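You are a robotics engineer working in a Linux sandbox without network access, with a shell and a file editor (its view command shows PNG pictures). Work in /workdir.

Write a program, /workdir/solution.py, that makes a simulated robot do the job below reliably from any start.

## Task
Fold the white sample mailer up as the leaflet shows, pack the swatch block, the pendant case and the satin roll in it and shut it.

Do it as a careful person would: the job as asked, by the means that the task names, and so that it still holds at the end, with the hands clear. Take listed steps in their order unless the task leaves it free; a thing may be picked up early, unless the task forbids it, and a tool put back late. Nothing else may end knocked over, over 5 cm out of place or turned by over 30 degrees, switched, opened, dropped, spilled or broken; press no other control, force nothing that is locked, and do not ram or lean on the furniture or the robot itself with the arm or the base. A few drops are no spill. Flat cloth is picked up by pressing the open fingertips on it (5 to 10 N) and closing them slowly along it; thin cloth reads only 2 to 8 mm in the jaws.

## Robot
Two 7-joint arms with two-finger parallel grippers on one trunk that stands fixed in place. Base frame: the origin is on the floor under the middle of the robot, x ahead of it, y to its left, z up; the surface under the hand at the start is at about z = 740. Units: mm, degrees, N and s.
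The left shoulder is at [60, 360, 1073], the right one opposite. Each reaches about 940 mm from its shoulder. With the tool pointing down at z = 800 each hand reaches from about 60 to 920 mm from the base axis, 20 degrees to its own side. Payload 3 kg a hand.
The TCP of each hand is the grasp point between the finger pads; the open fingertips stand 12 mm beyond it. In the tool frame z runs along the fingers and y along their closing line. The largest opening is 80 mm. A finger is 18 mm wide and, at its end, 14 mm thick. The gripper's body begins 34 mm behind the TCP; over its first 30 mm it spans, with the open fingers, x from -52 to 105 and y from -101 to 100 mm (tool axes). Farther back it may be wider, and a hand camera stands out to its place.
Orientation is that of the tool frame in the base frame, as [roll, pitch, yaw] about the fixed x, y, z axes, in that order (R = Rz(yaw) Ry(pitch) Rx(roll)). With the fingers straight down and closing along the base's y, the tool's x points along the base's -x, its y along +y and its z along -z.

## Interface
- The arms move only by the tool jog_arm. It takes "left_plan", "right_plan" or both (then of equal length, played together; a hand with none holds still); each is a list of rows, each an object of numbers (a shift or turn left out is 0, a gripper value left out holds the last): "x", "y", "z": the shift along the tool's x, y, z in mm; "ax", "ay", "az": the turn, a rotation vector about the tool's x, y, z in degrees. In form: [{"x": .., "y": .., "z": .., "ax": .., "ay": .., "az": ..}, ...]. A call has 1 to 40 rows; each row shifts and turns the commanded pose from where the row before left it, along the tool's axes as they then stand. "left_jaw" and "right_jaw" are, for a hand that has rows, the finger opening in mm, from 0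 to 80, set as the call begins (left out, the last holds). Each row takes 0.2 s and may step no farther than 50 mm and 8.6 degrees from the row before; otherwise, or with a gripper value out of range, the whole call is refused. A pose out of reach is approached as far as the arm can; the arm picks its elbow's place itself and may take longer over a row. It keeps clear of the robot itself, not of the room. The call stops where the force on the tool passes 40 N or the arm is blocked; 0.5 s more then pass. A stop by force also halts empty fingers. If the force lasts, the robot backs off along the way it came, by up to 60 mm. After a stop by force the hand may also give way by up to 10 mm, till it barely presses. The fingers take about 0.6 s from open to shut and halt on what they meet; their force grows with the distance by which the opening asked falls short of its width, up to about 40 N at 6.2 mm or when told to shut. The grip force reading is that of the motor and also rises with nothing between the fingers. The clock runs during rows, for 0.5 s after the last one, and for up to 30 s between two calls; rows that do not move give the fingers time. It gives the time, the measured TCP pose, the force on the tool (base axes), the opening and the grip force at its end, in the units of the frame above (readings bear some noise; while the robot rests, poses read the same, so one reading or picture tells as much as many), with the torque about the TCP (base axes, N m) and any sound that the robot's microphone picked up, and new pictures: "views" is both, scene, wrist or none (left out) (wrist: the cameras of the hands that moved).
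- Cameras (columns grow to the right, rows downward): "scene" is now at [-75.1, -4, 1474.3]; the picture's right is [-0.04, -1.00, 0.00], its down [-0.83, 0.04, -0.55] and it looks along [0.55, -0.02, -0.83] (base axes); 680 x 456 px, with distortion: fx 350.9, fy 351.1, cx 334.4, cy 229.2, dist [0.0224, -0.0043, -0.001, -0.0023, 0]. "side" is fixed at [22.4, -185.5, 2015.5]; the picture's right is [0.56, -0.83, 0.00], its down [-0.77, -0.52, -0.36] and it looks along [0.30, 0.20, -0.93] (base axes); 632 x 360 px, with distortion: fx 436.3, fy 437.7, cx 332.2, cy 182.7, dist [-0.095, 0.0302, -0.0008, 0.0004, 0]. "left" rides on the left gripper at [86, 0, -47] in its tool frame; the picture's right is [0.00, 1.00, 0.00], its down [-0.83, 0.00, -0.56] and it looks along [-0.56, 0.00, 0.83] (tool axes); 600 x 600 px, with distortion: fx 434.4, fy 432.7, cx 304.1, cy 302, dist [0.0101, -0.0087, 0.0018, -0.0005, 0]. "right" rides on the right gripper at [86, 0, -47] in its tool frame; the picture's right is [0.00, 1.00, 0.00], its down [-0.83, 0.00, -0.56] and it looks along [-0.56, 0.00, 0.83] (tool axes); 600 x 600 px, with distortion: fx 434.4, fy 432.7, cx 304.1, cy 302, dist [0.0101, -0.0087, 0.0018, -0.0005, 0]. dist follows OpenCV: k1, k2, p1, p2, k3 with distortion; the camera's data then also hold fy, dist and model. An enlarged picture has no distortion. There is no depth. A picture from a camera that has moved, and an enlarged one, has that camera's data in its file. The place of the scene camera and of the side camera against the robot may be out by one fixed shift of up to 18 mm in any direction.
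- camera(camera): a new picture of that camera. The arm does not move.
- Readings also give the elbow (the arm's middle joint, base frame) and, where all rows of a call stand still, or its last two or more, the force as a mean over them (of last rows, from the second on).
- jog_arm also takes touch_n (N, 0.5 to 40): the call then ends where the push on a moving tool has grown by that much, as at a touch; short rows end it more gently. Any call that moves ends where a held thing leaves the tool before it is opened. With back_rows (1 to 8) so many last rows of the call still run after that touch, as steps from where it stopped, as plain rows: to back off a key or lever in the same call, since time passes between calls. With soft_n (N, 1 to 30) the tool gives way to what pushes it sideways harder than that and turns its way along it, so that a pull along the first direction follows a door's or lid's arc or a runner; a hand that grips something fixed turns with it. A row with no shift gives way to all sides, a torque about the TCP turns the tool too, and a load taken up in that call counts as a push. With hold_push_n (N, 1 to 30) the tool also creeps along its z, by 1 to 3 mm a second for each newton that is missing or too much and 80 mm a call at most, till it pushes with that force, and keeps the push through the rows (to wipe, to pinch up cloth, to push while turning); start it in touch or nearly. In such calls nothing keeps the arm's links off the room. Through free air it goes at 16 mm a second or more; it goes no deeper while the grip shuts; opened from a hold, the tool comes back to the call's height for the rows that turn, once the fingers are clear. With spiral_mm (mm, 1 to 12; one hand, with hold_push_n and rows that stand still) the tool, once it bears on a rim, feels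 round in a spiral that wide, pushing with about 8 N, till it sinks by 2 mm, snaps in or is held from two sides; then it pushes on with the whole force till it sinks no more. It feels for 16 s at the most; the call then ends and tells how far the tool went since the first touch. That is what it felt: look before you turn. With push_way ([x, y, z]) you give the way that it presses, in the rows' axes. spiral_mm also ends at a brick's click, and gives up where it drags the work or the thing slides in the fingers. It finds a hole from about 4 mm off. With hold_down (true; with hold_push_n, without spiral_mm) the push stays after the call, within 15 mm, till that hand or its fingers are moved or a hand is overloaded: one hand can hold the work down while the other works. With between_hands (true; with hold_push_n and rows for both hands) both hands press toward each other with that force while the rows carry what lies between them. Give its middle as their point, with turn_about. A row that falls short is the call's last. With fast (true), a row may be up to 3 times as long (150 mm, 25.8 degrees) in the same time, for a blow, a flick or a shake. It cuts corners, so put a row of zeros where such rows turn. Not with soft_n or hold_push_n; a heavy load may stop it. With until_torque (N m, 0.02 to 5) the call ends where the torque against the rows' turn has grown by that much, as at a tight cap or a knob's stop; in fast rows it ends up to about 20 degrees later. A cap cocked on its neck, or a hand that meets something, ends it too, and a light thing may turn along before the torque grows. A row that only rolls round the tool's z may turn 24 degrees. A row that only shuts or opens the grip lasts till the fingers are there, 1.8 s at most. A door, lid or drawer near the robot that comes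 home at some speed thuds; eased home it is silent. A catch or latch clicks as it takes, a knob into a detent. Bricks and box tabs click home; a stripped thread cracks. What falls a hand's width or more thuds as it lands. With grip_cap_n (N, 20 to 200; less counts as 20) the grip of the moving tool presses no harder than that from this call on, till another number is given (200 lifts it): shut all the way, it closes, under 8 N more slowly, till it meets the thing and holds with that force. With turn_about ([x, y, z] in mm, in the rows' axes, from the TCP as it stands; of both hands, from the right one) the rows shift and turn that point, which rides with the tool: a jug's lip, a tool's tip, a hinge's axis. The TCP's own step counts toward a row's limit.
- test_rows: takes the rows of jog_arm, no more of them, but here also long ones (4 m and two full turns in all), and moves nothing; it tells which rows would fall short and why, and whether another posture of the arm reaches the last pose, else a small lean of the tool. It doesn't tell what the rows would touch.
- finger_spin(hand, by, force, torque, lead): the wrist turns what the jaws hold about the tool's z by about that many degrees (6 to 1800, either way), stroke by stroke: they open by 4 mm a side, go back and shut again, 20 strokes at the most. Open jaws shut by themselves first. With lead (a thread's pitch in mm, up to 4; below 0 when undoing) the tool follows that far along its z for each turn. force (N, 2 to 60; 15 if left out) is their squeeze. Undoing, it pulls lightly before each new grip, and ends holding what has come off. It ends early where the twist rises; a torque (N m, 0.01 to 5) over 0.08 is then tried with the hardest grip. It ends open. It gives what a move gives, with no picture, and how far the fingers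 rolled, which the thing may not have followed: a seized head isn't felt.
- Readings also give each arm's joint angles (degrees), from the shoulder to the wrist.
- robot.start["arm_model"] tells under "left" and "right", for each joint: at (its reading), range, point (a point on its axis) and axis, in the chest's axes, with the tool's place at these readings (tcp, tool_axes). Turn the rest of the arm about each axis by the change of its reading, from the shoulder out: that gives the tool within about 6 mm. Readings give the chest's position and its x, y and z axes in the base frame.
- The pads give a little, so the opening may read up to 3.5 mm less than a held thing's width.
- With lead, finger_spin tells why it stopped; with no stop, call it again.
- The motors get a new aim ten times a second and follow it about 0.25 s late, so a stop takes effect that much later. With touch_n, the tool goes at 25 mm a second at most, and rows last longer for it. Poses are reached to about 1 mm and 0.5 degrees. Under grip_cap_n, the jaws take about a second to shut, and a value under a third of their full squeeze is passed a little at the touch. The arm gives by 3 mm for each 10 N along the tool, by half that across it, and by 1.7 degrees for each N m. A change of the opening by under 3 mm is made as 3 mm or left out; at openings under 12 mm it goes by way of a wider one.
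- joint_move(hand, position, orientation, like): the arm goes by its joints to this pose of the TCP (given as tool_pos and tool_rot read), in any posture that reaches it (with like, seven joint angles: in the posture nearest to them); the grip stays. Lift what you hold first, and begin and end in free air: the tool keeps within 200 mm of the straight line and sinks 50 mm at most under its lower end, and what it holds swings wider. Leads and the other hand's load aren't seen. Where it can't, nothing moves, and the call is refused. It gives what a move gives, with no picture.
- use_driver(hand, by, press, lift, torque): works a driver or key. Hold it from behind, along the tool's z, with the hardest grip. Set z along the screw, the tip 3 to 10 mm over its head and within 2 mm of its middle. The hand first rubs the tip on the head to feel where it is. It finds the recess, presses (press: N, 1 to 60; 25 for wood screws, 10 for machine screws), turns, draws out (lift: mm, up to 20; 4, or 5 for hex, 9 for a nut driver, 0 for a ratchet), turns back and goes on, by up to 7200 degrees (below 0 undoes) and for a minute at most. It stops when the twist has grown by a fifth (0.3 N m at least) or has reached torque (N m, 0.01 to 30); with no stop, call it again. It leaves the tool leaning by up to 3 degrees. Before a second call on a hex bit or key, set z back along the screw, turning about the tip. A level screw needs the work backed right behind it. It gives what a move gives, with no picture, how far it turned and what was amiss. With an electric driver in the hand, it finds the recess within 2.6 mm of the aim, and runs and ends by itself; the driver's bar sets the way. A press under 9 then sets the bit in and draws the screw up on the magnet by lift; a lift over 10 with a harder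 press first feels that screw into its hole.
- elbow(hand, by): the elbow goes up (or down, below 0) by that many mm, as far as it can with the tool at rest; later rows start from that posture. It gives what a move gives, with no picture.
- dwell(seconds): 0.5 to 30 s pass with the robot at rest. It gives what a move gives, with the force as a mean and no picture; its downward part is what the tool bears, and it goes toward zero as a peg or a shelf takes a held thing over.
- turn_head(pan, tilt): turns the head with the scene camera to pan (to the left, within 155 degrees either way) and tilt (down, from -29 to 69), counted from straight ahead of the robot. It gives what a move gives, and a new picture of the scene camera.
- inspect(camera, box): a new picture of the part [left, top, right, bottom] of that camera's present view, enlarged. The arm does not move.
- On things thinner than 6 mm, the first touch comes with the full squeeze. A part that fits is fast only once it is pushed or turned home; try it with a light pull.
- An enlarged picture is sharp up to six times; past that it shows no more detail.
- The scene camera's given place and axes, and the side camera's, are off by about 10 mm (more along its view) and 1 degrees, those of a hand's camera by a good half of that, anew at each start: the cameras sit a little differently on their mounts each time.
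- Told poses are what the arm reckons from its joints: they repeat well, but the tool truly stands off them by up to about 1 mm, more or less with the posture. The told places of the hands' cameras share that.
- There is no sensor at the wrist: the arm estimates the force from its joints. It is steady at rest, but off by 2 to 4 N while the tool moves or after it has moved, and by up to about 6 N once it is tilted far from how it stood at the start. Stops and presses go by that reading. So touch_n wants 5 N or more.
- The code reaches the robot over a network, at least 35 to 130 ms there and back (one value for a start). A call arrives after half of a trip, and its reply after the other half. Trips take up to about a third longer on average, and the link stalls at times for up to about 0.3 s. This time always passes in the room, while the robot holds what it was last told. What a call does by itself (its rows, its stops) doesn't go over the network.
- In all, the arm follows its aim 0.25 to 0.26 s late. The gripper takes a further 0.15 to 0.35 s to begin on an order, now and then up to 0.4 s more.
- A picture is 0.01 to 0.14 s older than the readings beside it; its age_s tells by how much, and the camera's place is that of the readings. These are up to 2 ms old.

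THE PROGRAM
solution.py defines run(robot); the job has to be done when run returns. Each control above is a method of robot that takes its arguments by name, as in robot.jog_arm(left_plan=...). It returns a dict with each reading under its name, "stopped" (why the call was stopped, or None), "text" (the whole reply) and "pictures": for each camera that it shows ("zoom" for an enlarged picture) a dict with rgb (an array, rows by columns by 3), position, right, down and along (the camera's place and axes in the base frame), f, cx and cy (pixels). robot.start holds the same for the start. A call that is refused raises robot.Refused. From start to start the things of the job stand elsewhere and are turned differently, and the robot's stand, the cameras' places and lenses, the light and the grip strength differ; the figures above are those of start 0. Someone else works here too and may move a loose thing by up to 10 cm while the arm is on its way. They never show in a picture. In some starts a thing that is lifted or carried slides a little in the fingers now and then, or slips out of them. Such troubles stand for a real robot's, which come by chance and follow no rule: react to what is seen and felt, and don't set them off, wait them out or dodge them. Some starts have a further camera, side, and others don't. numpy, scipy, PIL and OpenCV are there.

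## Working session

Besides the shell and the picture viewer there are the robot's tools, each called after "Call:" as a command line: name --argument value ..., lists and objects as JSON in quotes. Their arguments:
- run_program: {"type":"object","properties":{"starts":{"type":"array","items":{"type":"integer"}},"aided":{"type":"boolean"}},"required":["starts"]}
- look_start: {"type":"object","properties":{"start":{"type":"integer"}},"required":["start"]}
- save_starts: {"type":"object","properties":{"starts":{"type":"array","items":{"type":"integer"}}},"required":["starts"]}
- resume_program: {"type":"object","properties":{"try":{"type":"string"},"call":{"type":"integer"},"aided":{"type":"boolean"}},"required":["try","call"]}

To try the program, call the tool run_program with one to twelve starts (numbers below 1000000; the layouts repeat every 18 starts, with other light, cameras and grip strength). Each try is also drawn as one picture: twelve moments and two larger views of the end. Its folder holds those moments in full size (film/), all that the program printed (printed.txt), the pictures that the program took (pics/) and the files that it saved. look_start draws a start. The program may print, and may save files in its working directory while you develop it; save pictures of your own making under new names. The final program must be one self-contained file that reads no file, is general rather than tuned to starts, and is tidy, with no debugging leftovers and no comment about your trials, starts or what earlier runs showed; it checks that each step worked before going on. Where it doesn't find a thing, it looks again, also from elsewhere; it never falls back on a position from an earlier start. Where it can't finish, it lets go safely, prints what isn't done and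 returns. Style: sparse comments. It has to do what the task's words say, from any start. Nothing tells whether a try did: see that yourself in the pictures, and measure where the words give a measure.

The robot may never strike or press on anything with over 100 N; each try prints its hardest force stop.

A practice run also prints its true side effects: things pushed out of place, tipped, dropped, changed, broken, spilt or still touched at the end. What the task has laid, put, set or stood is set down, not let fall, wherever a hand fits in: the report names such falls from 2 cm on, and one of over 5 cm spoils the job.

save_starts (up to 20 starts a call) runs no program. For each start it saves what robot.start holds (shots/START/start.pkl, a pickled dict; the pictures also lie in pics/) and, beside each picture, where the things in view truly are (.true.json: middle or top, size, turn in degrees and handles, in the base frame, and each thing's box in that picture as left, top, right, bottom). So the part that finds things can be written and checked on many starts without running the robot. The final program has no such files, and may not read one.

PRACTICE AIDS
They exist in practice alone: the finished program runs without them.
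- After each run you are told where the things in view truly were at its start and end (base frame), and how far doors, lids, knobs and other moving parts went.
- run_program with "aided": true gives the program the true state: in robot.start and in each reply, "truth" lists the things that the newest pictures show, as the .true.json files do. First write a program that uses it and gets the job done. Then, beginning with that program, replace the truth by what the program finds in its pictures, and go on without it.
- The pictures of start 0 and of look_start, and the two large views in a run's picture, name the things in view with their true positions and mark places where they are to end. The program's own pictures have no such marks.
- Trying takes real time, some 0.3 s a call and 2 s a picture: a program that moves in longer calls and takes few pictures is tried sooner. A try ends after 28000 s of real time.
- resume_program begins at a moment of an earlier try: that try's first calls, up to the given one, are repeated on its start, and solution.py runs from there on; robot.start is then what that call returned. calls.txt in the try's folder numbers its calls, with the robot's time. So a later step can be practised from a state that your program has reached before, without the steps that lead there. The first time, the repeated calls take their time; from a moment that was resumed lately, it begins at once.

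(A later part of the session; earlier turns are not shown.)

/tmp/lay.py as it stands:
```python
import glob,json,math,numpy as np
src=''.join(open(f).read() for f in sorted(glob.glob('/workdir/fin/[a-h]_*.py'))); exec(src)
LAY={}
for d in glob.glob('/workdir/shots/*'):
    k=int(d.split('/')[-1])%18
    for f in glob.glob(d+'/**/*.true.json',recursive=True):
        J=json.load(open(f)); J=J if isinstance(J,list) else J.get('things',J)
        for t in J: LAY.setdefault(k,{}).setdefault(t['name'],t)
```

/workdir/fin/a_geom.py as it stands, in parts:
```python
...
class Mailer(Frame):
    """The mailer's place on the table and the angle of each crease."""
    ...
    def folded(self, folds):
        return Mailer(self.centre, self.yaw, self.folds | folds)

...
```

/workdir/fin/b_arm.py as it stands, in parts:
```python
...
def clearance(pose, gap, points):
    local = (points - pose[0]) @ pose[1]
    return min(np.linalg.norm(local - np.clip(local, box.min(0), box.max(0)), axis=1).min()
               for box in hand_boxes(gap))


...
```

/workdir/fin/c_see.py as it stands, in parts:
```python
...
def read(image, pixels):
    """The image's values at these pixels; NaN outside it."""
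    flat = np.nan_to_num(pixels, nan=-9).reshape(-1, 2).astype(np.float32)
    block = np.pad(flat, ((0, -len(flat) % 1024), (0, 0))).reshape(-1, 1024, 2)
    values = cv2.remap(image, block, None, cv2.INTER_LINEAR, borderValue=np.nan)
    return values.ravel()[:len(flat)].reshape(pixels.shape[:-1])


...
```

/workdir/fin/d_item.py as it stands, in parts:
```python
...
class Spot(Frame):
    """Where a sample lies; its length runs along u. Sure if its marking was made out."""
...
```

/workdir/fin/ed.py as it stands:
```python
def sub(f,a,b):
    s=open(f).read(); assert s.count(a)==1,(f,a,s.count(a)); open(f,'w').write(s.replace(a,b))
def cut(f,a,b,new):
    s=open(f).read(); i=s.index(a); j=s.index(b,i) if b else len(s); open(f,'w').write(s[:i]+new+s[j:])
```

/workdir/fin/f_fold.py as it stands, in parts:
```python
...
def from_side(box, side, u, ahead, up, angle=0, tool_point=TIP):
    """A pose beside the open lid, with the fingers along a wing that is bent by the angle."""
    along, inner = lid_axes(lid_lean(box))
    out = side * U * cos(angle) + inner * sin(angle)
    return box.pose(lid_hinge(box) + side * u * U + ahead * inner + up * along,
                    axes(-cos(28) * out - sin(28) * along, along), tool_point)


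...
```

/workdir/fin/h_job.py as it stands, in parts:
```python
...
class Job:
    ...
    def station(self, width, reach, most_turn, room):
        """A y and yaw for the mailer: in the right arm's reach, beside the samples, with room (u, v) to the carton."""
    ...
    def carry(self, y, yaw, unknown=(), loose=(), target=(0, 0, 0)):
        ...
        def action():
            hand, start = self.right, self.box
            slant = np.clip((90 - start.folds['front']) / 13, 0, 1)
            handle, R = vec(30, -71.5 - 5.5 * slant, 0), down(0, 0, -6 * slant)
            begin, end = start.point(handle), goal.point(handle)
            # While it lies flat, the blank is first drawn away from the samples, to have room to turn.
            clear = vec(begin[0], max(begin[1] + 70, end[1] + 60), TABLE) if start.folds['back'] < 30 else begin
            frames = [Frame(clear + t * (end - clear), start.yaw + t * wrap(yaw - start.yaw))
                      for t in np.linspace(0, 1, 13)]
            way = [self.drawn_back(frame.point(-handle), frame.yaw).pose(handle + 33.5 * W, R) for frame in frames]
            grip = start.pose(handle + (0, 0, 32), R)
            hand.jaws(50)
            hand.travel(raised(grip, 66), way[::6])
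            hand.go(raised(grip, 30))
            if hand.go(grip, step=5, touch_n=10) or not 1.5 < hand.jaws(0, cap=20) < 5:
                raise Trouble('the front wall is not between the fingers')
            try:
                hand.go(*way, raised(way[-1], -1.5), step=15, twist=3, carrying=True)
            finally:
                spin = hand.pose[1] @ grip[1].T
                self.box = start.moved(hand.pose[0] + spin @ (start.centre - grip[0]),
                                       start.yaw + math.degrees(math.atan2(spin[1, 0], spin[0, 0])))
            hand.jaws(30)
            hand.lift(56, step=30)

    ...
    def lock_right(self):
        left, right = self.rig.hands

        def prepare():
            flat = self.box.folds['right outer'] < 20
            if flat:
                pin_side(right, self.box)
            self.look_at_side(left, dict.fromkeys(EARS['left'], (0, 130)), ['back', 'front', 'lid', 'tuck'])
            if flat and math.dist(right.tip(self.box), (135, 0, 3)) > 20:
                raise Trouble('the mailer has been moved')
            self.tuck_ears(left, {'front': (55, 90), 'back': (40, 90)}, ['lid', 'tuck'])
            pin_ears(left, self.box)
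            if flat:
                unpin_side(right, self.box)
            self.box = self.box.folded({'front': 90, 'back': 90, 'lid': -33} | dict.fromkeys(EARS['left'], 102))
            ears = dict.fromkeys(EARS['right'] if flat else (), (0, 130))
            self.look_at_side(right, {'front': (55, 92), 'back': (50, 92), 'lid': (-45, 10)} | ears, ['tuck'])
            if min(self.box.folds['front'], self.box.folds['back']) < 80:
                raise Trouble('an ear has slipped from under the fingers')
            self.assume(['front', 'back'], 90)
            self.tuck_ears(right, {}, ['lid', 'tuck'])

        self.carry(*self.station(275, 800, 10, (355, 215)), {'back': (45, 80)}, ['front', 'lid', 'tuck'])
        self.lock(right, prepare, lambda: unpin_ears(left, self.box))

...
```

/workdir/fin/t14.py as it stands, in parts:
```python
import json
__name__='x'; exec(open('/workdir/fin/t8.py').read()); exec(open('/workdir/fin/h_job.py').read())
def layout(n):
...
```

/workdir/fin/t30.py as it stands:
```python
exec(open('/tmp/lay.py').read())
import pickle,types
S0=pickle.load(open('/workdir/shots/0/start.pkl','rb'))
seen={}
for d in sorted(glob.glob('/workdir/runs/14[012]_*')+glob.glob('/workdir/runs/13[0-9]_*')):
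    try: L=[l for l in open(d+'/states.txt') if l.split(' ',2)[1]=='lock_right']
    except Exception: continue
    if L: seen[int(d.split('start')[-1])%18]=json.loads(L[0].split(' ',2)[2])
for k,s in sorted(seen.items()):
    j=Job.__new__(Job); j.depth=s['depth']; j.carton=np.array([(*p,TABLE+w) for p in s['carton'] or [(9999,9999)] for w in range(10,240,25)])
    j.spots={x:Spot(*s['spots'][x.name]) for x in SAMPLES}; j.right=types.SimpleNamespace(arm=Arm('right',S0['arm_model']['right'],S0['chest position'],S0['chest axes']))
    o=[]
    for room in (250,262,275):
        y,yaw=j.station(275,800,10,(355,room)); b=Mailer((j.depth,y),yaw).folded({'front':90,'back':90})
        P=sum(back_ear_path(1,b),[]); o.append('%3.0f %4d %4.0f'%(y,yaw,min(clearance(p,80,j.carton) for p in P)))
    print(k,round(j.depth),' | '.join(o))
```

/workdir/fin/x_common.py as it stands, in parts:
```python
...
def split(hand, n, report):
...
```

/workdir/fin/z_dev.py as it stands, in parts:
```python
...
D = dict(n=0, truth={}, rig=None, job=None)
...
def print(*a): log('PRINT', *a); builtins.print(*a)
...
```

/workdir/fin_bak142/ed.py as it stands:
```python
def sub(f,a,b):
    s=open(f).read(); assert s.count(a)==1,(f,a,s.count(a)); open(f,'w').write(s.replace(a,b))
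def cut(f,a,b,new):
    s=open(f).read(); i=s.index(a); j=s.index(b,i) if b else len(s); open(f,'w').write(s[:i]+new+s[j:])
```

```bash
cd /workdir/fin; cat > /tmp/e.py <<'E'
from ed import *
sub('h_job.py',"(355, 215))","(355, 262))")
sub('z_dev.py',"    finally:\n        T = D['truth']\n","    finally:\n        robot.camera(camera='scene'); T = D['truth']\n")
E
PYTHONPATH=. python3 /tmp/e.py; cat > df <<'E'
#!/usr/bin/env python3
# how far the background things (leaflet, carton, board) moved: optical flow between the survey picture and the last one
import sys,glob,cv2,numpy as np
ims=[]
for d in sorted(glob.glob(f'/workdir/runs/{sys.argv[1]}_*'),key=lambda d:int(d.split('start')[-1])):
    fs=sorted(glob.glob(d+'/pics/*scene.png')); a,b=[cv2.GaussianBlur(cv2.imread(f,0),(0,0),1).astype(float) for f in (fs[2],fs[-1])]
    b*=np.median(a/(b+1)); o=np.clip(128+4*(b-a),0,255).astype(np.uint8)[:290,110:580].copy(); cv2.putText(o,d.split('start')[-1],(5,20),0,.7,255,2); ims.append(cv2.resize(o,None,fx=.7,fy=.7,interpolation=cv2.INTER_AREA))
ims+=[ims[0]*0]*(-len(ims)%4); cv2.imwrite('/tmp/cmp.png',np.vstack([np.hstack(ims[i:i+4]) for i in range(0,len(ims),4)]))
E
chmod +x df; ./mk
```

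```text
(no output)
```

Call:
run_program --starts '[38,43,44,47,48,50,51,55]' --aided true

```text
start 38: the program ran to its end; ended at 925 s after 483 calls; force stops 0; side effects: none; picture: runs/148_start38/film.png
truly, at the start (base frame, mm): white sample mailer middle [439.0, 222.0, 741.0], turned -123.0 degrees; swatch block middle [436.0, -219.0, 758.0], turned -139.0 degrees; white sample mailer inside top [442.0, 220.0, 743.0], turned -123.0 degrees; pendant case middle [384.0, -152.0, 758.0], turned -146.0 degrees; satin roll middle [332.0, -85.0, 758.0], turned -142.0 degrees; mailing box lid middle [744.0, -187.0, 900.0], turned to 25.8 degrees (shut 0.0, open 125.0); white sample mailer left outer wall middle [512.0, 336.0, 741.0], turned to 0.0 degrees (shut 90.0, open 0.0); white sample mailer left wall top middle [528.0, 361.0, 741.0], turned to 0.0 degrees (shut 90.0, open 0.0); sample board middle [384.0, -152.0, 744.0], turned -142.0 degrees; white sample mailer left front ear middle [431.0, 389.0, 741.0], turned to -0.0 degrees (shut 90.0, open 0.0); white sample mailer front wall middle [356.0, 275.0, 741.0], turned to 0.0 degrees (shut 90.0, open 0.0); white sample mailer left back ear middle [594.0, 285.0, 741.0], turned to 0.0 degrees (shut 90.0, open 0.0); white sample mailer left inner wall middle [544.0, 385.0, 741.0], turned to 0.0 degrees (shut 90.0, open 0.0); white sample mailer back wall middle [521.0, 169.0, 741.0], turned to -0.0 degrees (shut 90.0, open 0.0); white sample mailer left lid wing middle [668.0, 213.0, 741.0], turned to 0.0 degrees (shut 90.0, open 0.0); white sample mailer right outer wall middle [366.0, 108.0, 741.0], turned to 0.0 degrees (shut 90.0, open 0.0)
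truly, at the end (base frame, mm): white sample mailer middle [464.0, 203.0, 741.0], turned -120.0 degrees; swatch block middle [485.0, 242.0, 752.0], turned 151.0 degrees; white sample mailer inside top [468.0, 201.0, 743.0], turned -120.0 degrees; pendant case middle [420.0, 181.0, 752.0], turned -120.0 degrees; satin roll middle [471.0, 151.0, 752.0], turned -142.0 degrees; white sample mailer left wall top middle [517.0, 295.0, 794.0], turned to 92.5 degrees (shut 90.0, open 0.0)
truly, parts that move: mailing box lid turns from 0 (shut) to 125 (open) degrees: 25.8 at the start, 25.8 to 26.1 on the way, 26.1 at the end; white sample mailer left outer wall turns from 90 (shut) to 0 (open) degrees: 0 at the start, 0 to 90.5 on the way, 89.5 at the end; white sample mailer left wall top turns from 90 (shut) to 0 (open) degrees: 0 at the start, 0 to 99.3 on the way, 92.5 at the end; white sample mailer left front ear turns from 90 (shut) to 0 (open) degrees: -0 at the start, -0.8 to 167 on the way, 89.6 at the end; white sample mailer front wall turns from 90 (shut) to 0 (open) degrees: 0 at the start, 0 to 134.5 on the way, 89.4 at the end; white sample mailer left back ear turns from 90 (shut) to 0 (open) degrees: 0 at the start, -0.9 to 169.3 on the way, 89.6 at the end; white sample mailer left inner wall turns from 90 (shut) to 0 (open) degrees: 0 at the start, 0 to 109.6 on the way, 86.7 at the end; white sample mailer back wall turns from 90 (shut) to 0 (open) degrees: -0 at the start, -0 to 133.5 on the way, 91 at the end
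The mailer is folded, packed and shut.

start 43: the program ran to its end; ended at 913 s after 485 calls; force stops 1, the hardest at 40 N; side effects: none; picture: runs/148_start43/film.png
truly, at the start (base frame, mm): white sample mailer middle [420.0, 278.0, 741.0], turned -95.0 degrees; swatch block middle [334.0, -52.0, 758.0], turned 41.0 degrees; white sample mailer inside top [424.0, 278.0, 743.0], turned -95.0 degrees; pendant case middle [387.0, -118.0, 758.0], turned 34.0 degrees; satin roll middle [439.0, -185.0, 758.0], turned 38.0 degrees; white sample mailer left back ear middle [528.0, 406.0, 741.0], turned to 0.0 degrees (shut 90.0, open 0.0); white sample mailer left lid wing middle [627.0, 378.0, 741.0], turned to 0.0 degrees (shut 90.0, open 0.0); white sample mailer left outer wall middle [431.0, 412.0, 741.0], turned to 0.0 degrees (shut 90.0, open 0.0); white sample mailer back wall middle [518.0, 270.0, 741.0], turned to -0.0 degrees (shut 90.0, open 0.0); white sample mailer left wall top middle [434.0, 442.0, 741.0], turned to 0.0 degrees (shut 90.0, open 0.0); white sample mailer left inner wall middle [436.0, 471.0, 741.0], turned to 0.0 degrees (shut 90.0, open 0.0); white sample mailer lid middle [614.0, 262.0, 741.0], turned to 0.0 degrees (shut 90.0, open 0.0); sample board middle [387.0, -118.0, 744.0], turned 38.0 degrees; white sample mailer left front ear middle [335.0, 422.0, 741.0], turned to -0.0 degrees (shut 90.0, open 0.0); white sample mailer tuck flap middle [707.0, 254.0, 741.0], turned to 0.0 degrees (shut 90.0, open 0.0); white sample mailer front wall middle [323.0, 286.0, 741.0], turned to 0.0 degrees (shut 90.0, open 0.0)
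truly, at the end (base frame, mm): white sample mailer middle [463.0, 207.0, 741.0], turned -105.0 degrees; swatch block middle [476.0, 247.0, 752.0], turned -15.0 degrees; pendant case middle [423.0, 173.0, 752.0], turned 74.0 degrees; satin roll middle [483.0, 157.0, 752.0], turned 38.0 degrees; white sample mailer left wall top middle [491.0, 308.0, 794.0], turned to 93.3 degrees (shut 90.0, open 0.0); white sample mailer left front ear middle [453.0, 319.0, 767.0], turned to 89.6 degrees (shut 90.0, open 0.0); white sample mailer left outer wall middle [492.0, 311.0, 768.0], turned to 89.5 degrees (shut 90.0, open 0.0); white sample mailer left lid wing middle [486.0, 299.0, 775.0], turned to 94.5 degrees (shut 90.0, open 0.0); white sample mailer left inner wall middle [490.0, 305.0, 768.0], turned to 85.9 degrees (shut 90.0, open 0.0)
truly, parts that move: white sample mailer left back ear turns from 90 (shut) to 0 (open) degrees: 0 at the start, -1.1 to 171.8 on the way, 89.6 at the end; white sample mailer left lid wing turns from 90 (shut) to 0 (open) degrees: 0 at the start, 0 to 172 on the way, 94.5 at the end; white sample mailer left outer wall turns from 90 (shut) to 0 (open) degrees: 0 at the start, -0.1 to 90.5 on the way, 89.5 at the end; white sample mailer back wall turns from 90 (shut) to 0 (open) degrees: -0 at the start, -0 to 132.7 on the way, 90.7 at the end; white sample mailer left wall top turns from 90 (shut) to 0 (open) degrees: 0 at the start, 0 to 98.6 on the way, 93.3 at the end; white sample mailer left inner wall turns from 90 (shut) to 0 (open) degrees: 0 at the start, 0 to 109.6 on the way, 85.9 at the end; white sample mailer lid turns from 90 (shut) to 0 (open) degrees: 0 at the start, -32.3 to 89.3 on the way, 89.3 at the end; white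 sample mailer left front ear turns from 90 (shut) to 0 (open) degrees: -0 at the start, -0.9 to 166.9 on the way, 89.6 at the end
The mailer is folded, packed and shut.

start 44: the program ran to its end; ended at 938 s after 501 calls; force stops 0; side effects: none; picture: runs/148_start44/film.png
truly, at the start (base frame, mm): white sample mailer middle [387.0, 131.0, 741.0], turned -116.0 degrees; swatch block middle [483.0, -194.0, 758.0], turned -78.0 degrees; white sample mailer inside top [390.0, 129.0, 743.0], turned -116.0 degrees; pendant case middle [399.0, -208.0, 758.0], turned -85.0 degrees; satin roll middle [315.0, -221.0, 758.0], turned -81.0 degrees; mailing box lid middle [782.0, -361.0, 900.0], turned to 25.8 degrees (shut 0.0, open 125.0); white sample mailer left lid wing middle [615.0, 150.0, 741.0], turned to 0.0 degrees (shut 90.0, open 0.0); white sample mailer left back ear middle [533.0, 212.0, 741.0], turned to 0.0 degrees (shut 90.0, open 0.0); white sample mailer lid middle [562.0, 47.0, 741.0], turned to 0.0 degrees (shut 90.0, open 0.0); white sample mailer back wall middle [475.0, 88.0, 741.0], turned to -0.0 degrees (shut 90.0, open 0.0); leaflet middle [823.0, 173.0, 873.0], turned -78.0 degrees; white sample mailer tuck flap middle [646.0, 7.0, 741.0], turned to 0.0 degrees (shut 90.0, open 0.0); white sample mailer left outer wall middle [445.0, 253.0, 741.0], turned to 0.0 degrees (shut 90.0, open 0.0); white sample mailer left wall top middle [458.0, 279.0, 741.0], turned to 0.0 degrees (shut 90.0, open 0.0); white sample mailer left inner wall middle [471.0, 306.0, 741.0], turned to 0.0 degrees (shut 90.0, open 0.0); mailing box middle [782.0, -358.0, 781.0], turned -175.0 degrees
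truly, at the end (base frame, mm): white sample mailer middle [465.0, 202.0, 741.0], turned -100.0 degrees; swatch block middle [474.0, 244.0, 752.0], turned -10.0 degrees; white sample mailer inside top [469.0, 202.0, 743.0], turned -100.0 degrees; pendant case middle [430.0, 166.0, 752.0], turned -101.0 degrees; satin roll middle [491.0, 155.0, 752.0], turned 9.0 degrees; white sample mailer left wall top middle [483.0, 306.0, 794.0], turned to 91.8 degrees (shut 90.0, open 0.0); orange t-shirt middle [521.0, 818.0, 776.0], its own corners (two of the hem, then the upper outer ends) [[525.0, 739.0, 745.0], [517.0, 811.0, 745.0], [619.0, 867.0, 745.0], [444.0, 763.0, 745.0]], the middle of its top edge [543.0, 902.0, 749.0], 20% lying open; white sample mailer left front ear middle [444.0, 313.0, 767.0], turned to 89.6 degrees (shut 90.0, open 0.0); garment tub middle [530.0, 815.0, 782.0], turned 0.0 degrees; white sample mailer left outer wall middle [484.0, 309.0, 768.0], turned to 89.5 degrees (shut 90.0, open 0.0); white sample mailer left lid wing middle [479.0, 297.0, 775.0], turned to 94.8 degrees (shut 90.0, open 0.0); white sample mailer left inner wall middle [483.0, 302.0, 768.0], turned to 87.4 degrees (shut 90.0, open 0.0)
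truly, parts that move: mailing box lid turns from 0 (shut) to 125 (open) degrees: 25.8 at the start, 25.8 to 25.8 on the way, 25.8 at the end; white sample mailer left lid wing turns from 90 (shut) to 0 (open) degrees: 0 at the start, -0.4 to 172 on the way, 94.8 at the end; white sample mailer left back ear turns from 90 (shut) to 0 (open) degrees: 0 at the start, -1.1 to 171.2 on the way, 89.6 at the end; white sample mailer lid turns from 90 (shut) to 0 (open) degrees: 0 at the start, -34.9 to 89.2 on the way, 89.2 at the end; white sample mailer back wall turns from 90 (shut) to 0 (open) degrees: -0 at the start, -0 to 133 on the way, 90.8 at the end; white sample mailer tuck flap turns from 90 (shut) to 0 (open) degrees: 0 at the start, -1.3 to 112.8 on the way, 90.3 at the end; white sample mailer left outer wall turns from 90 (shut) to 0 (open) degrees: 0 at the start, 0 to 90.5 on the way, 89.5 at the end; white sample mailer left wall top turns from 90 (shut) to 0 (open) degrees: 0 at the start, 0 to 99.2 on the way, 91.8 at the end
Backing out: the pendant case is not between the fingers
The mailer is folded, packed and shut.

start 47: the program ran to its end; ended at 917 s after 504 calls; force stops 0; side effects: none; picture: runs/148_start47/film.png
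truly, at the start (base frame, mm): white sample mailer middle [411.0, 187.0, 741.0], turned -75.0 degrees; swatch block middle [536.0, -130.0, 758.0], turned -82.0 degrees; white sample mailer inside top [415.0, 188.0, 743.0], turned -75.0 degrees; pendant case middle [451.0, -137.0, 758.0], turned -89.0 degrees; satin roll middle [367.0, -144.0, 758.0], turned -85.0 degrees; mailing box lid middle [796.0, -272.0, 900.0], turned to 25.6 degrees (shut 0.0, open 125.0); white sample mailer left back ear middle [470.0, 344.0, 741.0], turned to 0.0 degrees (shut 90.0, open 0.0); white sample mailer back wall middle [506.0, 212.0, 741.0], turned to -0.0 degrees (shut 90.0, open 0.0); sample board middle [451.0, -137.0, 744.0], turned -85.0 degrees; white sample mailer left outer wall middle [377.0, 318.0, 741.0], turned to 0.0 degrees (shut 90.0, open 0.0); white sample mailer left wall top middle [369.0, 347.0, 741.0], turned to 0.0 degrees (shut 90.0, open 0.0); white sample mailer left lid wing middle [573.0, 350.0, 741.0], turned to 0.0 degrees (shut 90.0, open 0.0); white sample mailer lid middle [599.0, 236.0, 741.0], turned to 0.0 degrees (shut 90.0, open 0.0); white sample mailer left inner wall middle [362.0, 375.0, 741.0], turned to 0.0 degrees (shut 90.0, open 0.0); mailing box middle [799.0, -272.0, 781.0], turned 90.0 degrees; white sample mailer left front ear middle [283.0, 296.0, 741.0], turned to -0.0 degrees (shut 90.0, open 0.0)
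truly, at the end (base frame, mm): white sample mailer middle [466.0, 200.0, 741.0], turned -100.0 degrees; swatch block middle [475.0, 243.0, 752.0], turned -10.0 degrees; white sample mailer inside top [470.0, 199.0, 743.0], turned -100.0 degrees; pendant case middle [430.0, 165.0, 752.0], turned -101.0 degrees; satin roll middle [490.0, 153.0, 752.0], turned -53.0 degrees; white sample mailer left wall top middle [485.0, 303.0, 794.0], turned to 92.0 degrees (shut 90.0, open 0.0); white sample mailer left front ear middle [446.0, 310.0, 767.0], turned to 89.6 degrees (shut 90.0, open 0.0); white sample mailer left outer wall middle [486.0, 306.0, 768.0], turned to 89.5 degrees (shut 90.0, open 0.0); white sample mailer left lid wing middle [481.0, 294.0, 775.0], turned to 94.7 degrees (shut 90.0, open 0.0); white sample mailer left inner wall middle [484.0, 299.0, 768.0], turned to 87.2 degrees (shut 90.0, open 0.0)
truly, parts that move: mailing box lid turns from 0 (shut) to 125 (open) degrees: 25.6 at the start, 25.6 to 25.6 on the way, 25.6 at the end; white sample mailer left back ear turns from 90 (shut) to 0 (open) degrees: 0 at the start, -0.9 to 171.2 on the way, 89.6 at the end; white sample mailer back wall turns from 90 (shut) to 0 (open) degrees: -0 at the start, -0 to 133.4 on the way, 90.9 at the end; white sample mailer left outer wall turns from 90 (shut) to 0 (open) degrees: 0 at the start, 0 to 90.5 on the way, 89.5 at the end; white sample mailer left wall top turns from 90 (shut) to 0 (open) degrees: 0 at the start, 0 to 99.4 on the way, 92 at the end; white sample mailer left lid wing turns from 90 (shut) to 0 (open) degrees: 0 at the start, -0.2 to 172 on the way, 94.7 at the end; white sample mailer lid turns from 90 (shut) to 0 (open) degrees: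 0 at the start, -33.1 to 88.8 on the way, 88.8 at the end; white sample mailer left inner wall turns from 90 (shut) to 0 (open) degrees: 0 at the start, 0 to 108.1 on the way, 87.2 at the end
Backing out: stopped in row 8 (right hand): the held thing left the tool; the commanded pose is now the measured one
The mailer is folded, packed and shut.

start 48: the program ran to its end; ended at 963 s after 477 calls; force stops 0; side effects: none; picture: runs/148_start48/film.png
truly, at the start (base frame, mm): white sample mailer middle [392.0, 53.0, 741.0], turned -113.0 degrees; swatch block middle [328.0, -416.0, 758.0], turned 140.0 degrees; white sample mailer inside top [395.0, 51.0, 743.0], turned -113.0 degrees; pendant case middle [385.0, -353.0, 758.0], turned 133.0 degrees; satin roll middle [443.0, -291.0, 758.0], turned 137.0 degrees; sample board middle [385.0, -353.0, 744.0], turned 137.0 degrees; white sample mailer back wall middle [482.0, 15.0, 741.0], turned to -0.0 degrees (shut 90.0, open 0.0); white sample mailer front wall middle [302.0, 91.0, 741.0], turned to 0.0 degrees (shut 90.0, open 0.0); white sample mailer right outer wall middle [339.0, -71.0, 741.0], turned to 0.0 degrees (shut 90.0, open 0.0); white sample mailer left outer wall middle [444.0, 177.0, 741.0], turned to 0.0 degrees (shut 90.0, open 0.0); white sample mailer right back ear middle [428.0, -111.0, 741.0], turned to 0.0 degrees (shut 90.0, open 0.0); white sample mailer left back ear middle [534.0, 141.0, 741.0], turned to 0.0 degrees (shut 90.0, open 0.0); white sample mailer right wall top middle [327.0, -99.0, 741.0], turned to 0.0 degrees (shut 90.0, open 0.0); white sample mailer left wall top middle [456.0, 205.0, 741.0], turned to 0.0 degrees (shut 90.0, open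 0.0); white sample mailer lid middle [571.0, -23.0, 741.0], turned to 0.0 degrees (shut 90.0, open 0.0); mailing box lid middle [759.0, -420.0, 900.0], turned to 25.8 degrees (shut 0.0, open 125.0)
truly, at the end (base frame, mm): white sample mailer middle [462.0, 240.0, 741.0], turned -91.0 degrees; swatch block middle [464.0, 284.0, 752.0], turned -1.0 degrees; white sample mailer inside top [466.0, 240.0, 743.0], turned -91.0 degrees; pendant case middle [433.0, 201.0, 752.0], turned -91.0 degrees; satin roll middle [493.0, 199.0, 752.0], turned -163.0 degrees; white sample mailer left wall top middle [464.0, 345.0, 794.0], turned to 92.9 degrees (shut 90.0, open 0.0); orange t-shirt middle [520.0, 768.0, 776.0], its own corners (two of the hem, then the upper outer ends) [[525.0, 689.0, 745.0], [517.0, 761.0, 745.0], [619.0, 818.0, 745.0], [444.0, 713.0, 745.0]], the middle of its top edge [543.0, 852.0, 749.0], 20% lying open; white sample mailer left front ear middle [424.0, 346.0, 767.0], turned to 89.6 degrees (shut 90.0, open 0.0); garment tub middle [530.0, 765.0, 782.0], turned 0.0 degrees; white sample mailer left outer wall middle [464.0, 349.0, 768.0], turned to 89.5 degrees (shut 90.0, open 0.0); white sample mailer left lid wing middle [461.0, 336.0, 775.0], turned to 92.6 degrees (shut 90.0, open 0.0); white sample mailer left inner wall middle [464.0, 341.0, 768.0], turned to 86.3 degrees (shut 90.0, open 0.0); sample board middle [385.0, -353.0, 744.0], turned 137.0 degrees; white sample mailer left back ear middle [503.0, 345.0, 766.0], turned to 89.6 degrees (shut 90.0, open 0.0)
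truly, parts that move: white sample mailer back wall turns from 90 (shut) to 0 (open) degrees: -0 at the start, -0 to 134.9 on the way, 91 at the end; white sample mailer front wall turns from 90 (shut) to 0 (open) degrees: 0 at the start, 0 to 136.3 on the way, 89.4 at the end; white sample mailer right outer wall turns from 90 (shut) to 0 (open) degrees: 0 at the start, -0.1 to 90.5 on the way, 89.5 at the end; white sample mailer left outer wall turns from 90 (shut) to 0 (open) degrees: 0 at the start, 0 to 90.5 on the way, 89.5 at the end; white sample mailer right back ear turns from 90 (shut) to 0 (open) degrees: 0 at the start, -1.3 to 170.5 on the way, 89.6 at the end; white sample mailer left back ear turns from 90 (shut) to 0 (open) degrees: 0 at the start, -1.3 to 170.3 on the way, 89.6 at the end; white sample mailer right wall top turns from 90 (shut) to 0 (open) degrees: 0 at the start, 0 to 98.8 on the way, 92.4 at the end; white sample mailer left wall top turns from 90 (shut) to 0 (open) degrees: 0 at the start, 0 to 99 on the way, 92.9 at the end
The mailer is folded, packed and shut.

start 50: the program ran to its end; ended at 892 s after 479 calls; force stops 0; side effects: none; picture: runs/148_start50/film.png
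truly, at the start (base frame, mm): white sample mailer middle [397.0, 158.0, 741.0], turned -80.0 degrees; swatch block middle [416.0, -168.0, 758.0], turned 108.0 degrees; white sample mailer inside top [401.0, 159.0, 743.0], turned -80.0 degrees; pendant case middle [498.0, -146.0, 758.0], turned 101.0 degrees; satin roll middle [580.0, -124.0, 758.0], turned 105.0 degrees; mailing box lid middle [854.0, -173.0, 900.0], turned to 25.6 degrees (shut 0.0, open 125.0); white sample mailer left back ear middle [470.0, 309.0, 741.0], turned to 0.0 degrees (shut 90.0, open 0.0); white sample mailer back wall middle [494.0, 175.0, 741.0], turned to -0.0 degrees (shut 90.0, open 0.0); white sample mailer left lid wing middle [572.0, 306.0, 741.0], turned to 0.0 degrees (shut 90.0, open 0.0); white sample mailer lid middle [589.0, 191.0, 741.0], turned to 0.0 degrees (shut 90.0, open 0.0); white sample mailer left outer wall middle [375.0, 291.0, 741.0], turned to 0.0 degrees (shut 90.0, open 0.0); white sample mailer left wall top middle [370.0, 321.0, 741.0], turned to 0.0 degrees (shut 90.0, open 0.0); sample board middle [498.0, -146.0, 744.0], turned 105.0 degrees; white sample mailer left inner wall middle [365.0, 350.0, 741.0], turned to 0.0 degrees (shut 90.0, open 0.0); mailing box middle [857.0, -173.0, 781.0], turned 93.0 degrees; white sample mailer tuck flap middle [681.0, 206.0, 741.0], turned to -0.0 degrees (shut 90.0, open 0.0)
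truly, at the end (base frame, mm): white sample mailer middle [462.0, 202.0, 741.0], turned -91.0 degrees; swatch block middle [464.0, 246.0, 752.0], turned 179.0 degrees; white sample mailer inside top [466.0, 202.0, 743.0], turned -91.0 degrees; pendant case middle [432.0, 162.0, 752.0], turned 89.0 degrees; satin roll middle [494.0, 159.0, 752.0], turned 104.0 degrees; white sample mailer left wall top middle [463.0, 308.0, 794.0], turned to 92.8 degrees (shut 90.0, open 0.0); white sample mailer left front ear middle [424.0, 308.0, 767.0], turned to 89.6 degrees (shut 90.0, open 0.0); white sample mailer left outer wall middle [463.0, 311.0, 768.0], turned to 89.5 degrees (shut 90.0, open 0.0); white sample mailer left lid wing middle [461.0, 298.0, 775.0], turned to 92.7 degrees (shut 90.0, open 0.0); white sample mailer left inner wall middle [463.0, 304.0, 768.0], turned to 86.4 degrees (shut 90.0, open 0.0); white sample mailer left back ear middle [503.0, 307.0, 766.0], turned to 89.6 degrees (shut 90.0, open 0.0)
truly, parts that move: mailing box lid turns from 0 (shut) to 125 (open) degrees: 25.6 at the start, 25.6 to 25.6 on the way, 25.6 at the end; white sample mailer left back ear turns from 90 (shut) to 0 (open) degrees: 0 at the start, -0.9 to 171.2 on the way, 89.6 at the end; white sample mailer back wall turns from 90 (shut) to 0 (open) degrees: -0 at the start, -0 to 132.9 on the way, 90.8 at the end; white sample mailer left lid wing turns from 90 (shut) to 0 (open) degrees: 0 at the start, 0 to 172 on the way, 92.7 at the end; white sample mailer lid turns from 90 (shut) to 0 (open) degrees: 0 at the start, -34.7 to 89 on the way, 89 at the end; white sample mailer left outer wall turns from 90 (shut) to 0 (open) degrees: 0 at the start, 0 to 90.5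 on the way, 89.5 at the end; white sample mailer left wall top turns from 90 (shut) to 0 (open) degrees: 0 at the start, 0 to 99.1 on the way, 92.8 at the end; white sample mailer left inner wall turns from 90 (shut) to 0 (open) degrees: 0 at the start, 0 to 108 on the way, 86.4 at the end
The mailer is folded, packed and shut.

start 51: the program ran to its end; ended at 871 s after 464 calls; force stops 1, the hardest at 40 N; side effects: none; picture: runs/148_start51/film.png
truly, at the start (base frame, mm): white sample mailer middle [325.0, 29.0, 741.0], turned -87.0 degrees; swatch block middle [280.0, -282.0, 758.0], turned 98.0 degrees; white sample mailer inside top [329.0, 29.0, 743.0], turned -87.0 degrees; pendant case middle [364.0, -275.0, 758.0], turned 91.0 degrees; satin roll middle [449.0, -268.0, 758.0], turned 95.0 degrees; white sample mailer tuck flap middle [612.0, 44.0, 741.0], turned to 0.0 degrees (shut 90.0, open 0.0); white sample mailer lid middle [519.0, 39.0, 741.0], turned to 0.0 degrees (shut 90.0, open 0.0); white sample mailer right lid wing middle [529.0, -77.0, 741.0], turned to 0.0 degrees (shut 90.0, open 0.0); white sample mailer left lid wing middle [516.0, 156.0, 741.0], turned to 0.0 degrees (shut 90.0, open 0.0); leaflet middle [788.0, 179.0, 873.0], turned -88.0 degrees; white sample mailer back wall middle [423.0, 34.0, 741.0], turned to -0.0 degrees (shut 90.0, open 0.0); white sample mailer right back ear middle [429.0, -103.0, 741.0], turned to 0.0 degrees (shut 90.0, open 0.0); sample board middle [364.0, -275.0, 744.0], turned 95.0 degrees; white sample mailer left back ear middle [414.0, 171.0, 741.0], turned to 0.0 degrees (shut 90.0, open 0.0); mailing box lid middle [792.0, -339.0, 900.0], turned to 25.8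 degrees (shut 0.0, open 125.0); white sample mailer right outer wall middle [332.0, -106.0, 741.0], turned to 0.0 degrees (shut 90.0, open 0.0)
truly, at the end (base frame, mm): white sample mailer middle [440.0, 213.0, 741.0], turned -95.0 degrees; swatch block middle [443.0, 254.0, 752.0], turned 175.0 degrees; white sample mailer inside top [444.0, 212.0, 743.0], turned -95.0 degrees; pendant case middle [409.0, 173.0, 752.0], turned 84.0 degrees; satin roll middle [469.0, 168.0, 752.0], turned 94.0 degrees; white sample mailer left wall top middle [450.0, 318.0, 794.0], turned to 92.4 degrees (shut 90.0, open 0.0); white sample mailer left front ear middle [410.0, 321.0, 767.0], turned to 89.6 degrees (shut 90.0, open 0.0); white sample mailer left outer wall middle [450.0, 321.0, 768.0], turned to 89.5 degrees (shut 90.0, open 0.0); white sample mailer left lid wing middle [447.0, 308.0, 775.0], turned to 94.3 degrees (shut 90.0, open 0.0); white sample mailer left inner wall middle [449.0, 314.0, 768.0], turned to 86.8 degrees (shut 90.0, open 0.0); garment tub middle [530.0, 815.0, 782.0], turned 0.0 degrees; white sample mailer left back ear middle [489.0, 314.0, 766.0], turned to 89.6 degrees (shut 90.0, open 0.0)
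truly, parts that move: white sample mailer tuck flap turns from 90 (shut) to 0 (open) degrees: 0 at the start, -1.3 to 107.5 on the way, 90.5 at the end; white sample mailer lid turns from 90 (shut) to 0 (open) degrees: 0 at the start, -29.3 to 89 on the way, 89 at the end; white sample mailer right lid wing turns from 90 (shut) to 0 (open) degrees: 0 at the start, 0 to 172 on the way, 92.4 at the end; white sample mailer left lid wing turns from 90 (shut) to 0 (open) degrees: 0 at the start, 0 to 172 on the way, 94.3 at the end; white sample mailer back wall turns from 90 (shut) to 0 (open) degrees: -0 at the start, -0 to 133.7 on the way, 90.7 at the end; white sample mailer right back ear turns from 90 (shut) to 0 (open) degrees: 0 at the start, -0.8 to 168.3 on the way, 89.6 at the end; white sample mailer left back ear turns from 90 (shut) to 0 (open) degrees: 0 at the start, -0.8 to 170.4 on the way, 89.6 at the end; mailing box lid turns from 0 (shut) to 125 (open) degrees: 25.8 at the start, 25.8 to 25.8 on the way, 25.8 at the end
The mailer is folded, packed and shut.

start 55: the program ran to its end; ended at 1037 s after 538 calls; force stops 0; side effects: none; picture: runs/148_start55/film.png
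truly, at the start (base frame, mm): white sample mailer middle [381.0, 94.0, 741.0], turned -75.0 degrees; swatch block middle [283.0, -300.0, 758.0], turned 128.0 degrees; white sample mailer inside top [385.0, 95.0, 743.0], turned -75.0 degrees; pendant case middle [353.0, -251.0, 758.0], turned 121.0 degrees; satin roll middle [422.0, -202.0, 758.0], turned 125.0 degrees; leaflet middle [812.0, 132.0, 873.0], turned -90.0 degrees; mailing box lid middle [688.0, -374.0, 900.0], turned to 25.6 degrees (shut 0.0, open 125.0); sample board middle [353.0, -251.0, 744.0], turned 125.0 degrees; white sample mailer tuck flap middle [659.0, 167.0, 741.0], turned to 0.0 degrees (shut 90.0, open 0.0); white sample mailer lid middle [569.0, 144.0, 741.0], turned to 0.0 degrees (shut 90.0, open 0.0); white sample mailer right lid wing middle [602.0, 32.0, 741.0], turned to 0.0 degrees (shut 90.0, open 0.0); white sample mailer left lid wing middle [542.0, 257.0, 741.0], turned to 0.0 degrees (shut 90.0, open 0.0); white sample mailer right inner wall middle [431.0, -94.0, 741.0], turned to 0.0 degrees (shut 90.0, open 0.0); white sample mailer back wall middle [476.0, 119.0, 741.0], turned to -0.0 degrees (shut 90.0, open 0.0); white sample mailer right wall top middle [423.0, -66.0, 741.0], turned to 0.0 degrees (shut 90.0, open 0.0); mailing box middle [690.0, -374.0, 781.0], turned 93.0 degrees
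truly, at the end (base frame, mm): white sample mailer middle [464.0, 200.0, 741.0], turned -115.0 degrees; swatch block middle [483.0, 239.0, 752.0], turned 155.0 degrees; white sample mailer inside top [467.0, 199.0, 743.0], turned -115.0 degrees; pendant case middle [421.0, 175.0, 752.0], turned 64.0 degrees; satin roll middle [477.0, 149.0, 752.0], turned 127.0 degrees; mailing box lid middle [688.0, -374.0, 900.0], turned to 25.6 degrees (shut 0.0, open 125.0); white sample mailer left wall top middle [508.0, 296.0, 794.0], turned to 93.1 degrees (shut 90.0, open 0.0); white sample mailer left front ear middle [471.0, 312.0, 767.0], turned to 89.6 degrees (shut 90.0, open 0.0)
truly, parts that move: mailing box lid turns from 0 (shut) to 125 (open) degrees: 25.6 at the start, 25.6 to 25.6 on the way, 25.6 at the end; white sample mailer tuck flap turns from 90 (shut) to 0 (open) degrees: 0 at the start, -0.8 to 111.9 on the way, 90 at the end; white sample mailer lid turns from 90 (shut) to 0 (open) degrees: 0 at the start, -32.9 to 89.5 on the way, 89.5 at the end; white sample mailer right lid wing turns from 90 (shut) to 0 (open) degrees: 0 at the start, 0 to 172 on the way, 93.3 at the end; white sample mailer left lid wing turns from 90 (shut) to 0 (open) degrees: 0 at the start, 0 to 172 on the way, 93.1 at the end; white sample mailer right inner wall turns from 90 (shut) to 0 (open) degrees: 0 at the start, 0 to 99.9 on the way, 86.6 at the end; white sample mailer back wall turns from 90 (shut) to 0 (open) degrees: -0 at the start, -0 to 131.6 on the way, 90.5 at the end; white sample mailer right wall top turns from 90 (shut) to 0 (open) degrees: 0 at the start, 0 to 99.5 on the way, 92.6 at the end
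Backing out: an ear has slipped from under the fingers
Backing out: stopped in row 6 (right hand): the held thing left the tool; the commanded pose is now the measured one
The mailer is folded, packed and shut.
```

```bash
cd /workdir/fin; ./sm 148 | grep -v LEANT; ./df 148
```

```text
148_start38 minq 0.71 lastq [0.71] 482 END lid=89 tuck=91 Lw=94 Rw=93 Li=87 Ri=87 [-44, -1, 12] [41, -27, 12] [42, 32, 12]
     313 pack swatch: BUMP mailing box lid since 9 [1. 0. 1.] 25.8 26.1
148_start43 minq 0.72 lastq [0.74] 484 END lid=89 tuck=90 Lw=94 Rw=92 Li=86 Ri=87 [-42, 2, 12] [43, -30, 12] [43, 32, 12]
     216 seat_side right: STOP row 3 (left hand): F at 40 N (the readings
     442 fold_wing right: BUMP mailing box lid since 388 [ 0.  2. -5.] 25.8 23.9
148_start44 minq 0.73 lastq [0.73] 500 END lid=89 tuck=90 Lw=95 Rw=93 Li=87 Ri=87 [-43, 2, 12] [42, -28, 12] [42, 34, 12]
     346 pick: PRINT Backing out: the pendant case is not between the fingers
148_start47 minq 0.7 lastq [0.7] 503 END lid=89 tuck=91 Lw=95 Rw=94 Li=87 Ri=87 [-44, 1, 12] [41, -29, 12] [42, 32, 12]
     325 pick: STOP row 8 (right hand): the held thing left the tool; the commanded pose is now the
     325 pick: PRINT Backing out: row 8 (right hand): the held thing left the tool; the commanded pose is now
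148_start48 minq 0.68 lastq [0.68] 476 END lid=89 tuck=91 Lw=93 Rw=95 Li=86 Ri=87 [-44, 1, 12] [40, -28, 12] [40, 32, 12]
148_start50 minq 0.71 lastq [0.8] 478 END lid=89 tuck=91 Lw=93 Rw=93 Li=86 Ri=87 [-44, 1, 12] [41, -29, 12] [42, 33, 12]
148_start51 minq 0.65 lastq [0.75] 463 END lid=89 tuck=90 Lw=94 Rw=92 Li=87 Ri=87 [-41, -1, 12] [43, -27, 12] [42, 33, 12]
     190 roll_side right: STOP row 6 (left hand): F at 40 N (the readings
148_start55 minq 0.72 lastq [0.75] 537 END lid=90 tuck=90 Lw=93 Rw=93 Li=86 Ri=87 [-43, 1, 12] [41, -28, 12] [41, 33, 12]
     167 pin_ears left: PRINT Backing out: an ear has slipped from under the fingers
     206 pin_ears left: FIT q0.88 err[0.3, 0.4, 0.4] ['Lfe 102/95']
     406 pick: STOP row 6 (right hand): the held thing left the tool; the commanded pose is now the
     406 pick: PRINT Backing out: row 6 (right hand): the held thing left the tool; the commanded pose is now
```

View /tmp/cmp.png

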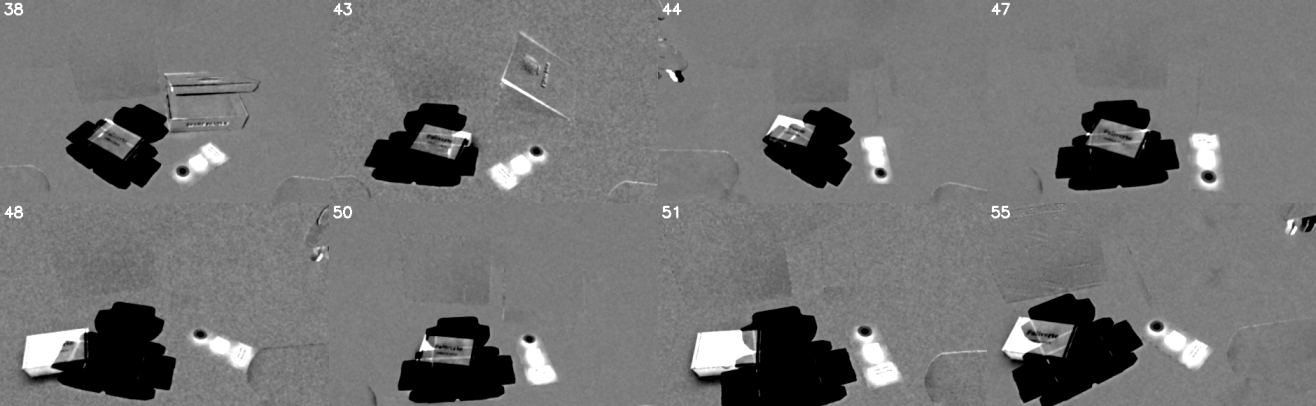

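```bash
cd /workdir/fin; cat > t31.py <<'E'
exec(open('t30.py').read().split('for k,s in sorted')[0].replace("14[012]","14[0128]"))
for k,s in sorted(seen.items()):
    j=Job.__new__(Job); j.depth=s['depth']; j.carton=np.array([(*p,TABLE+w) for p in s['carton'] or [(9999,9999)] for w in range(10,240,25)])
    j.spots={x:Spot(*s['spots'][x.name]) for x in SAMPLES}; j.right=types.SimpleNamespace(arm=Arm('right',S0['arm_model']['right'],S0['chest position'],S0['chest axes']))
    o=[]
    for room in (215,240,255):
        y,yaw=j.station(180,722,30,(460,room)); b=Mailer((j.depth,y),yaw).folded({'front':90,'back':89,'lid':-19})
        P=[from_side(b,1,u,0,LID+20+(u-68)*.5) for u in (68,130)]+[from_side(b,1,165,0,100),from_side(b,1,152,-6,106,0,(9,0,12))]
        o.append('%3.0f %4d %4.0f'%(y,yaw,min(clearance(p,50,j.carton) for p in P)))
    print(k,round(j.depth),' | '.join(o))
E
python3 t31.py
```

```text
0 460 200  -95   70 | 200  -95   70 | 200 -100   76
1 460 200 -115   63 | 211 -115   74 | 200 -120   65
2 460 204 -120    0 | 241 -120    0 | 241 -120    0
3 460 200 -100   51 | 200 -100   51 | 200 -105   57
4 496 200  -90   20 | 200  -90   20 | 200  -90   20
5 460 200 -100   35 | 200 -105   43 | 200 -105   43
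6 460 200 -100   74 | 200 -105   69 | 215 -105   83
7 460 205 -105    0 | 205 -110    0 | 205 -115   12
8 460 200 -100   94 | 200 -105   87 | 200 -110   89
9 460 200  -90  191 | 200  -90  191 | 200  -90  191
10 460 241  -90  173 | 241  -90  173 | 200 -115   97
11 460 200 -100    7 | 200 -105   10 | 200 -105   10
12 460 237  -90  177 | 237  -90  177 | 237  -90  177
13 460 200  -90  167 | 204  -90  171 | 207  -90  174
14 460 200  -90    0 | 200  -95    4 | 200 -100   20
15 430 200  -95   68 | 205  -95   73 | 200 -100   74
16 460 200  -90   64 | 200  -95   68 | 200  -95   68
17 533 186  -95   38 | 186 -100   46 | 186 -100   46
```

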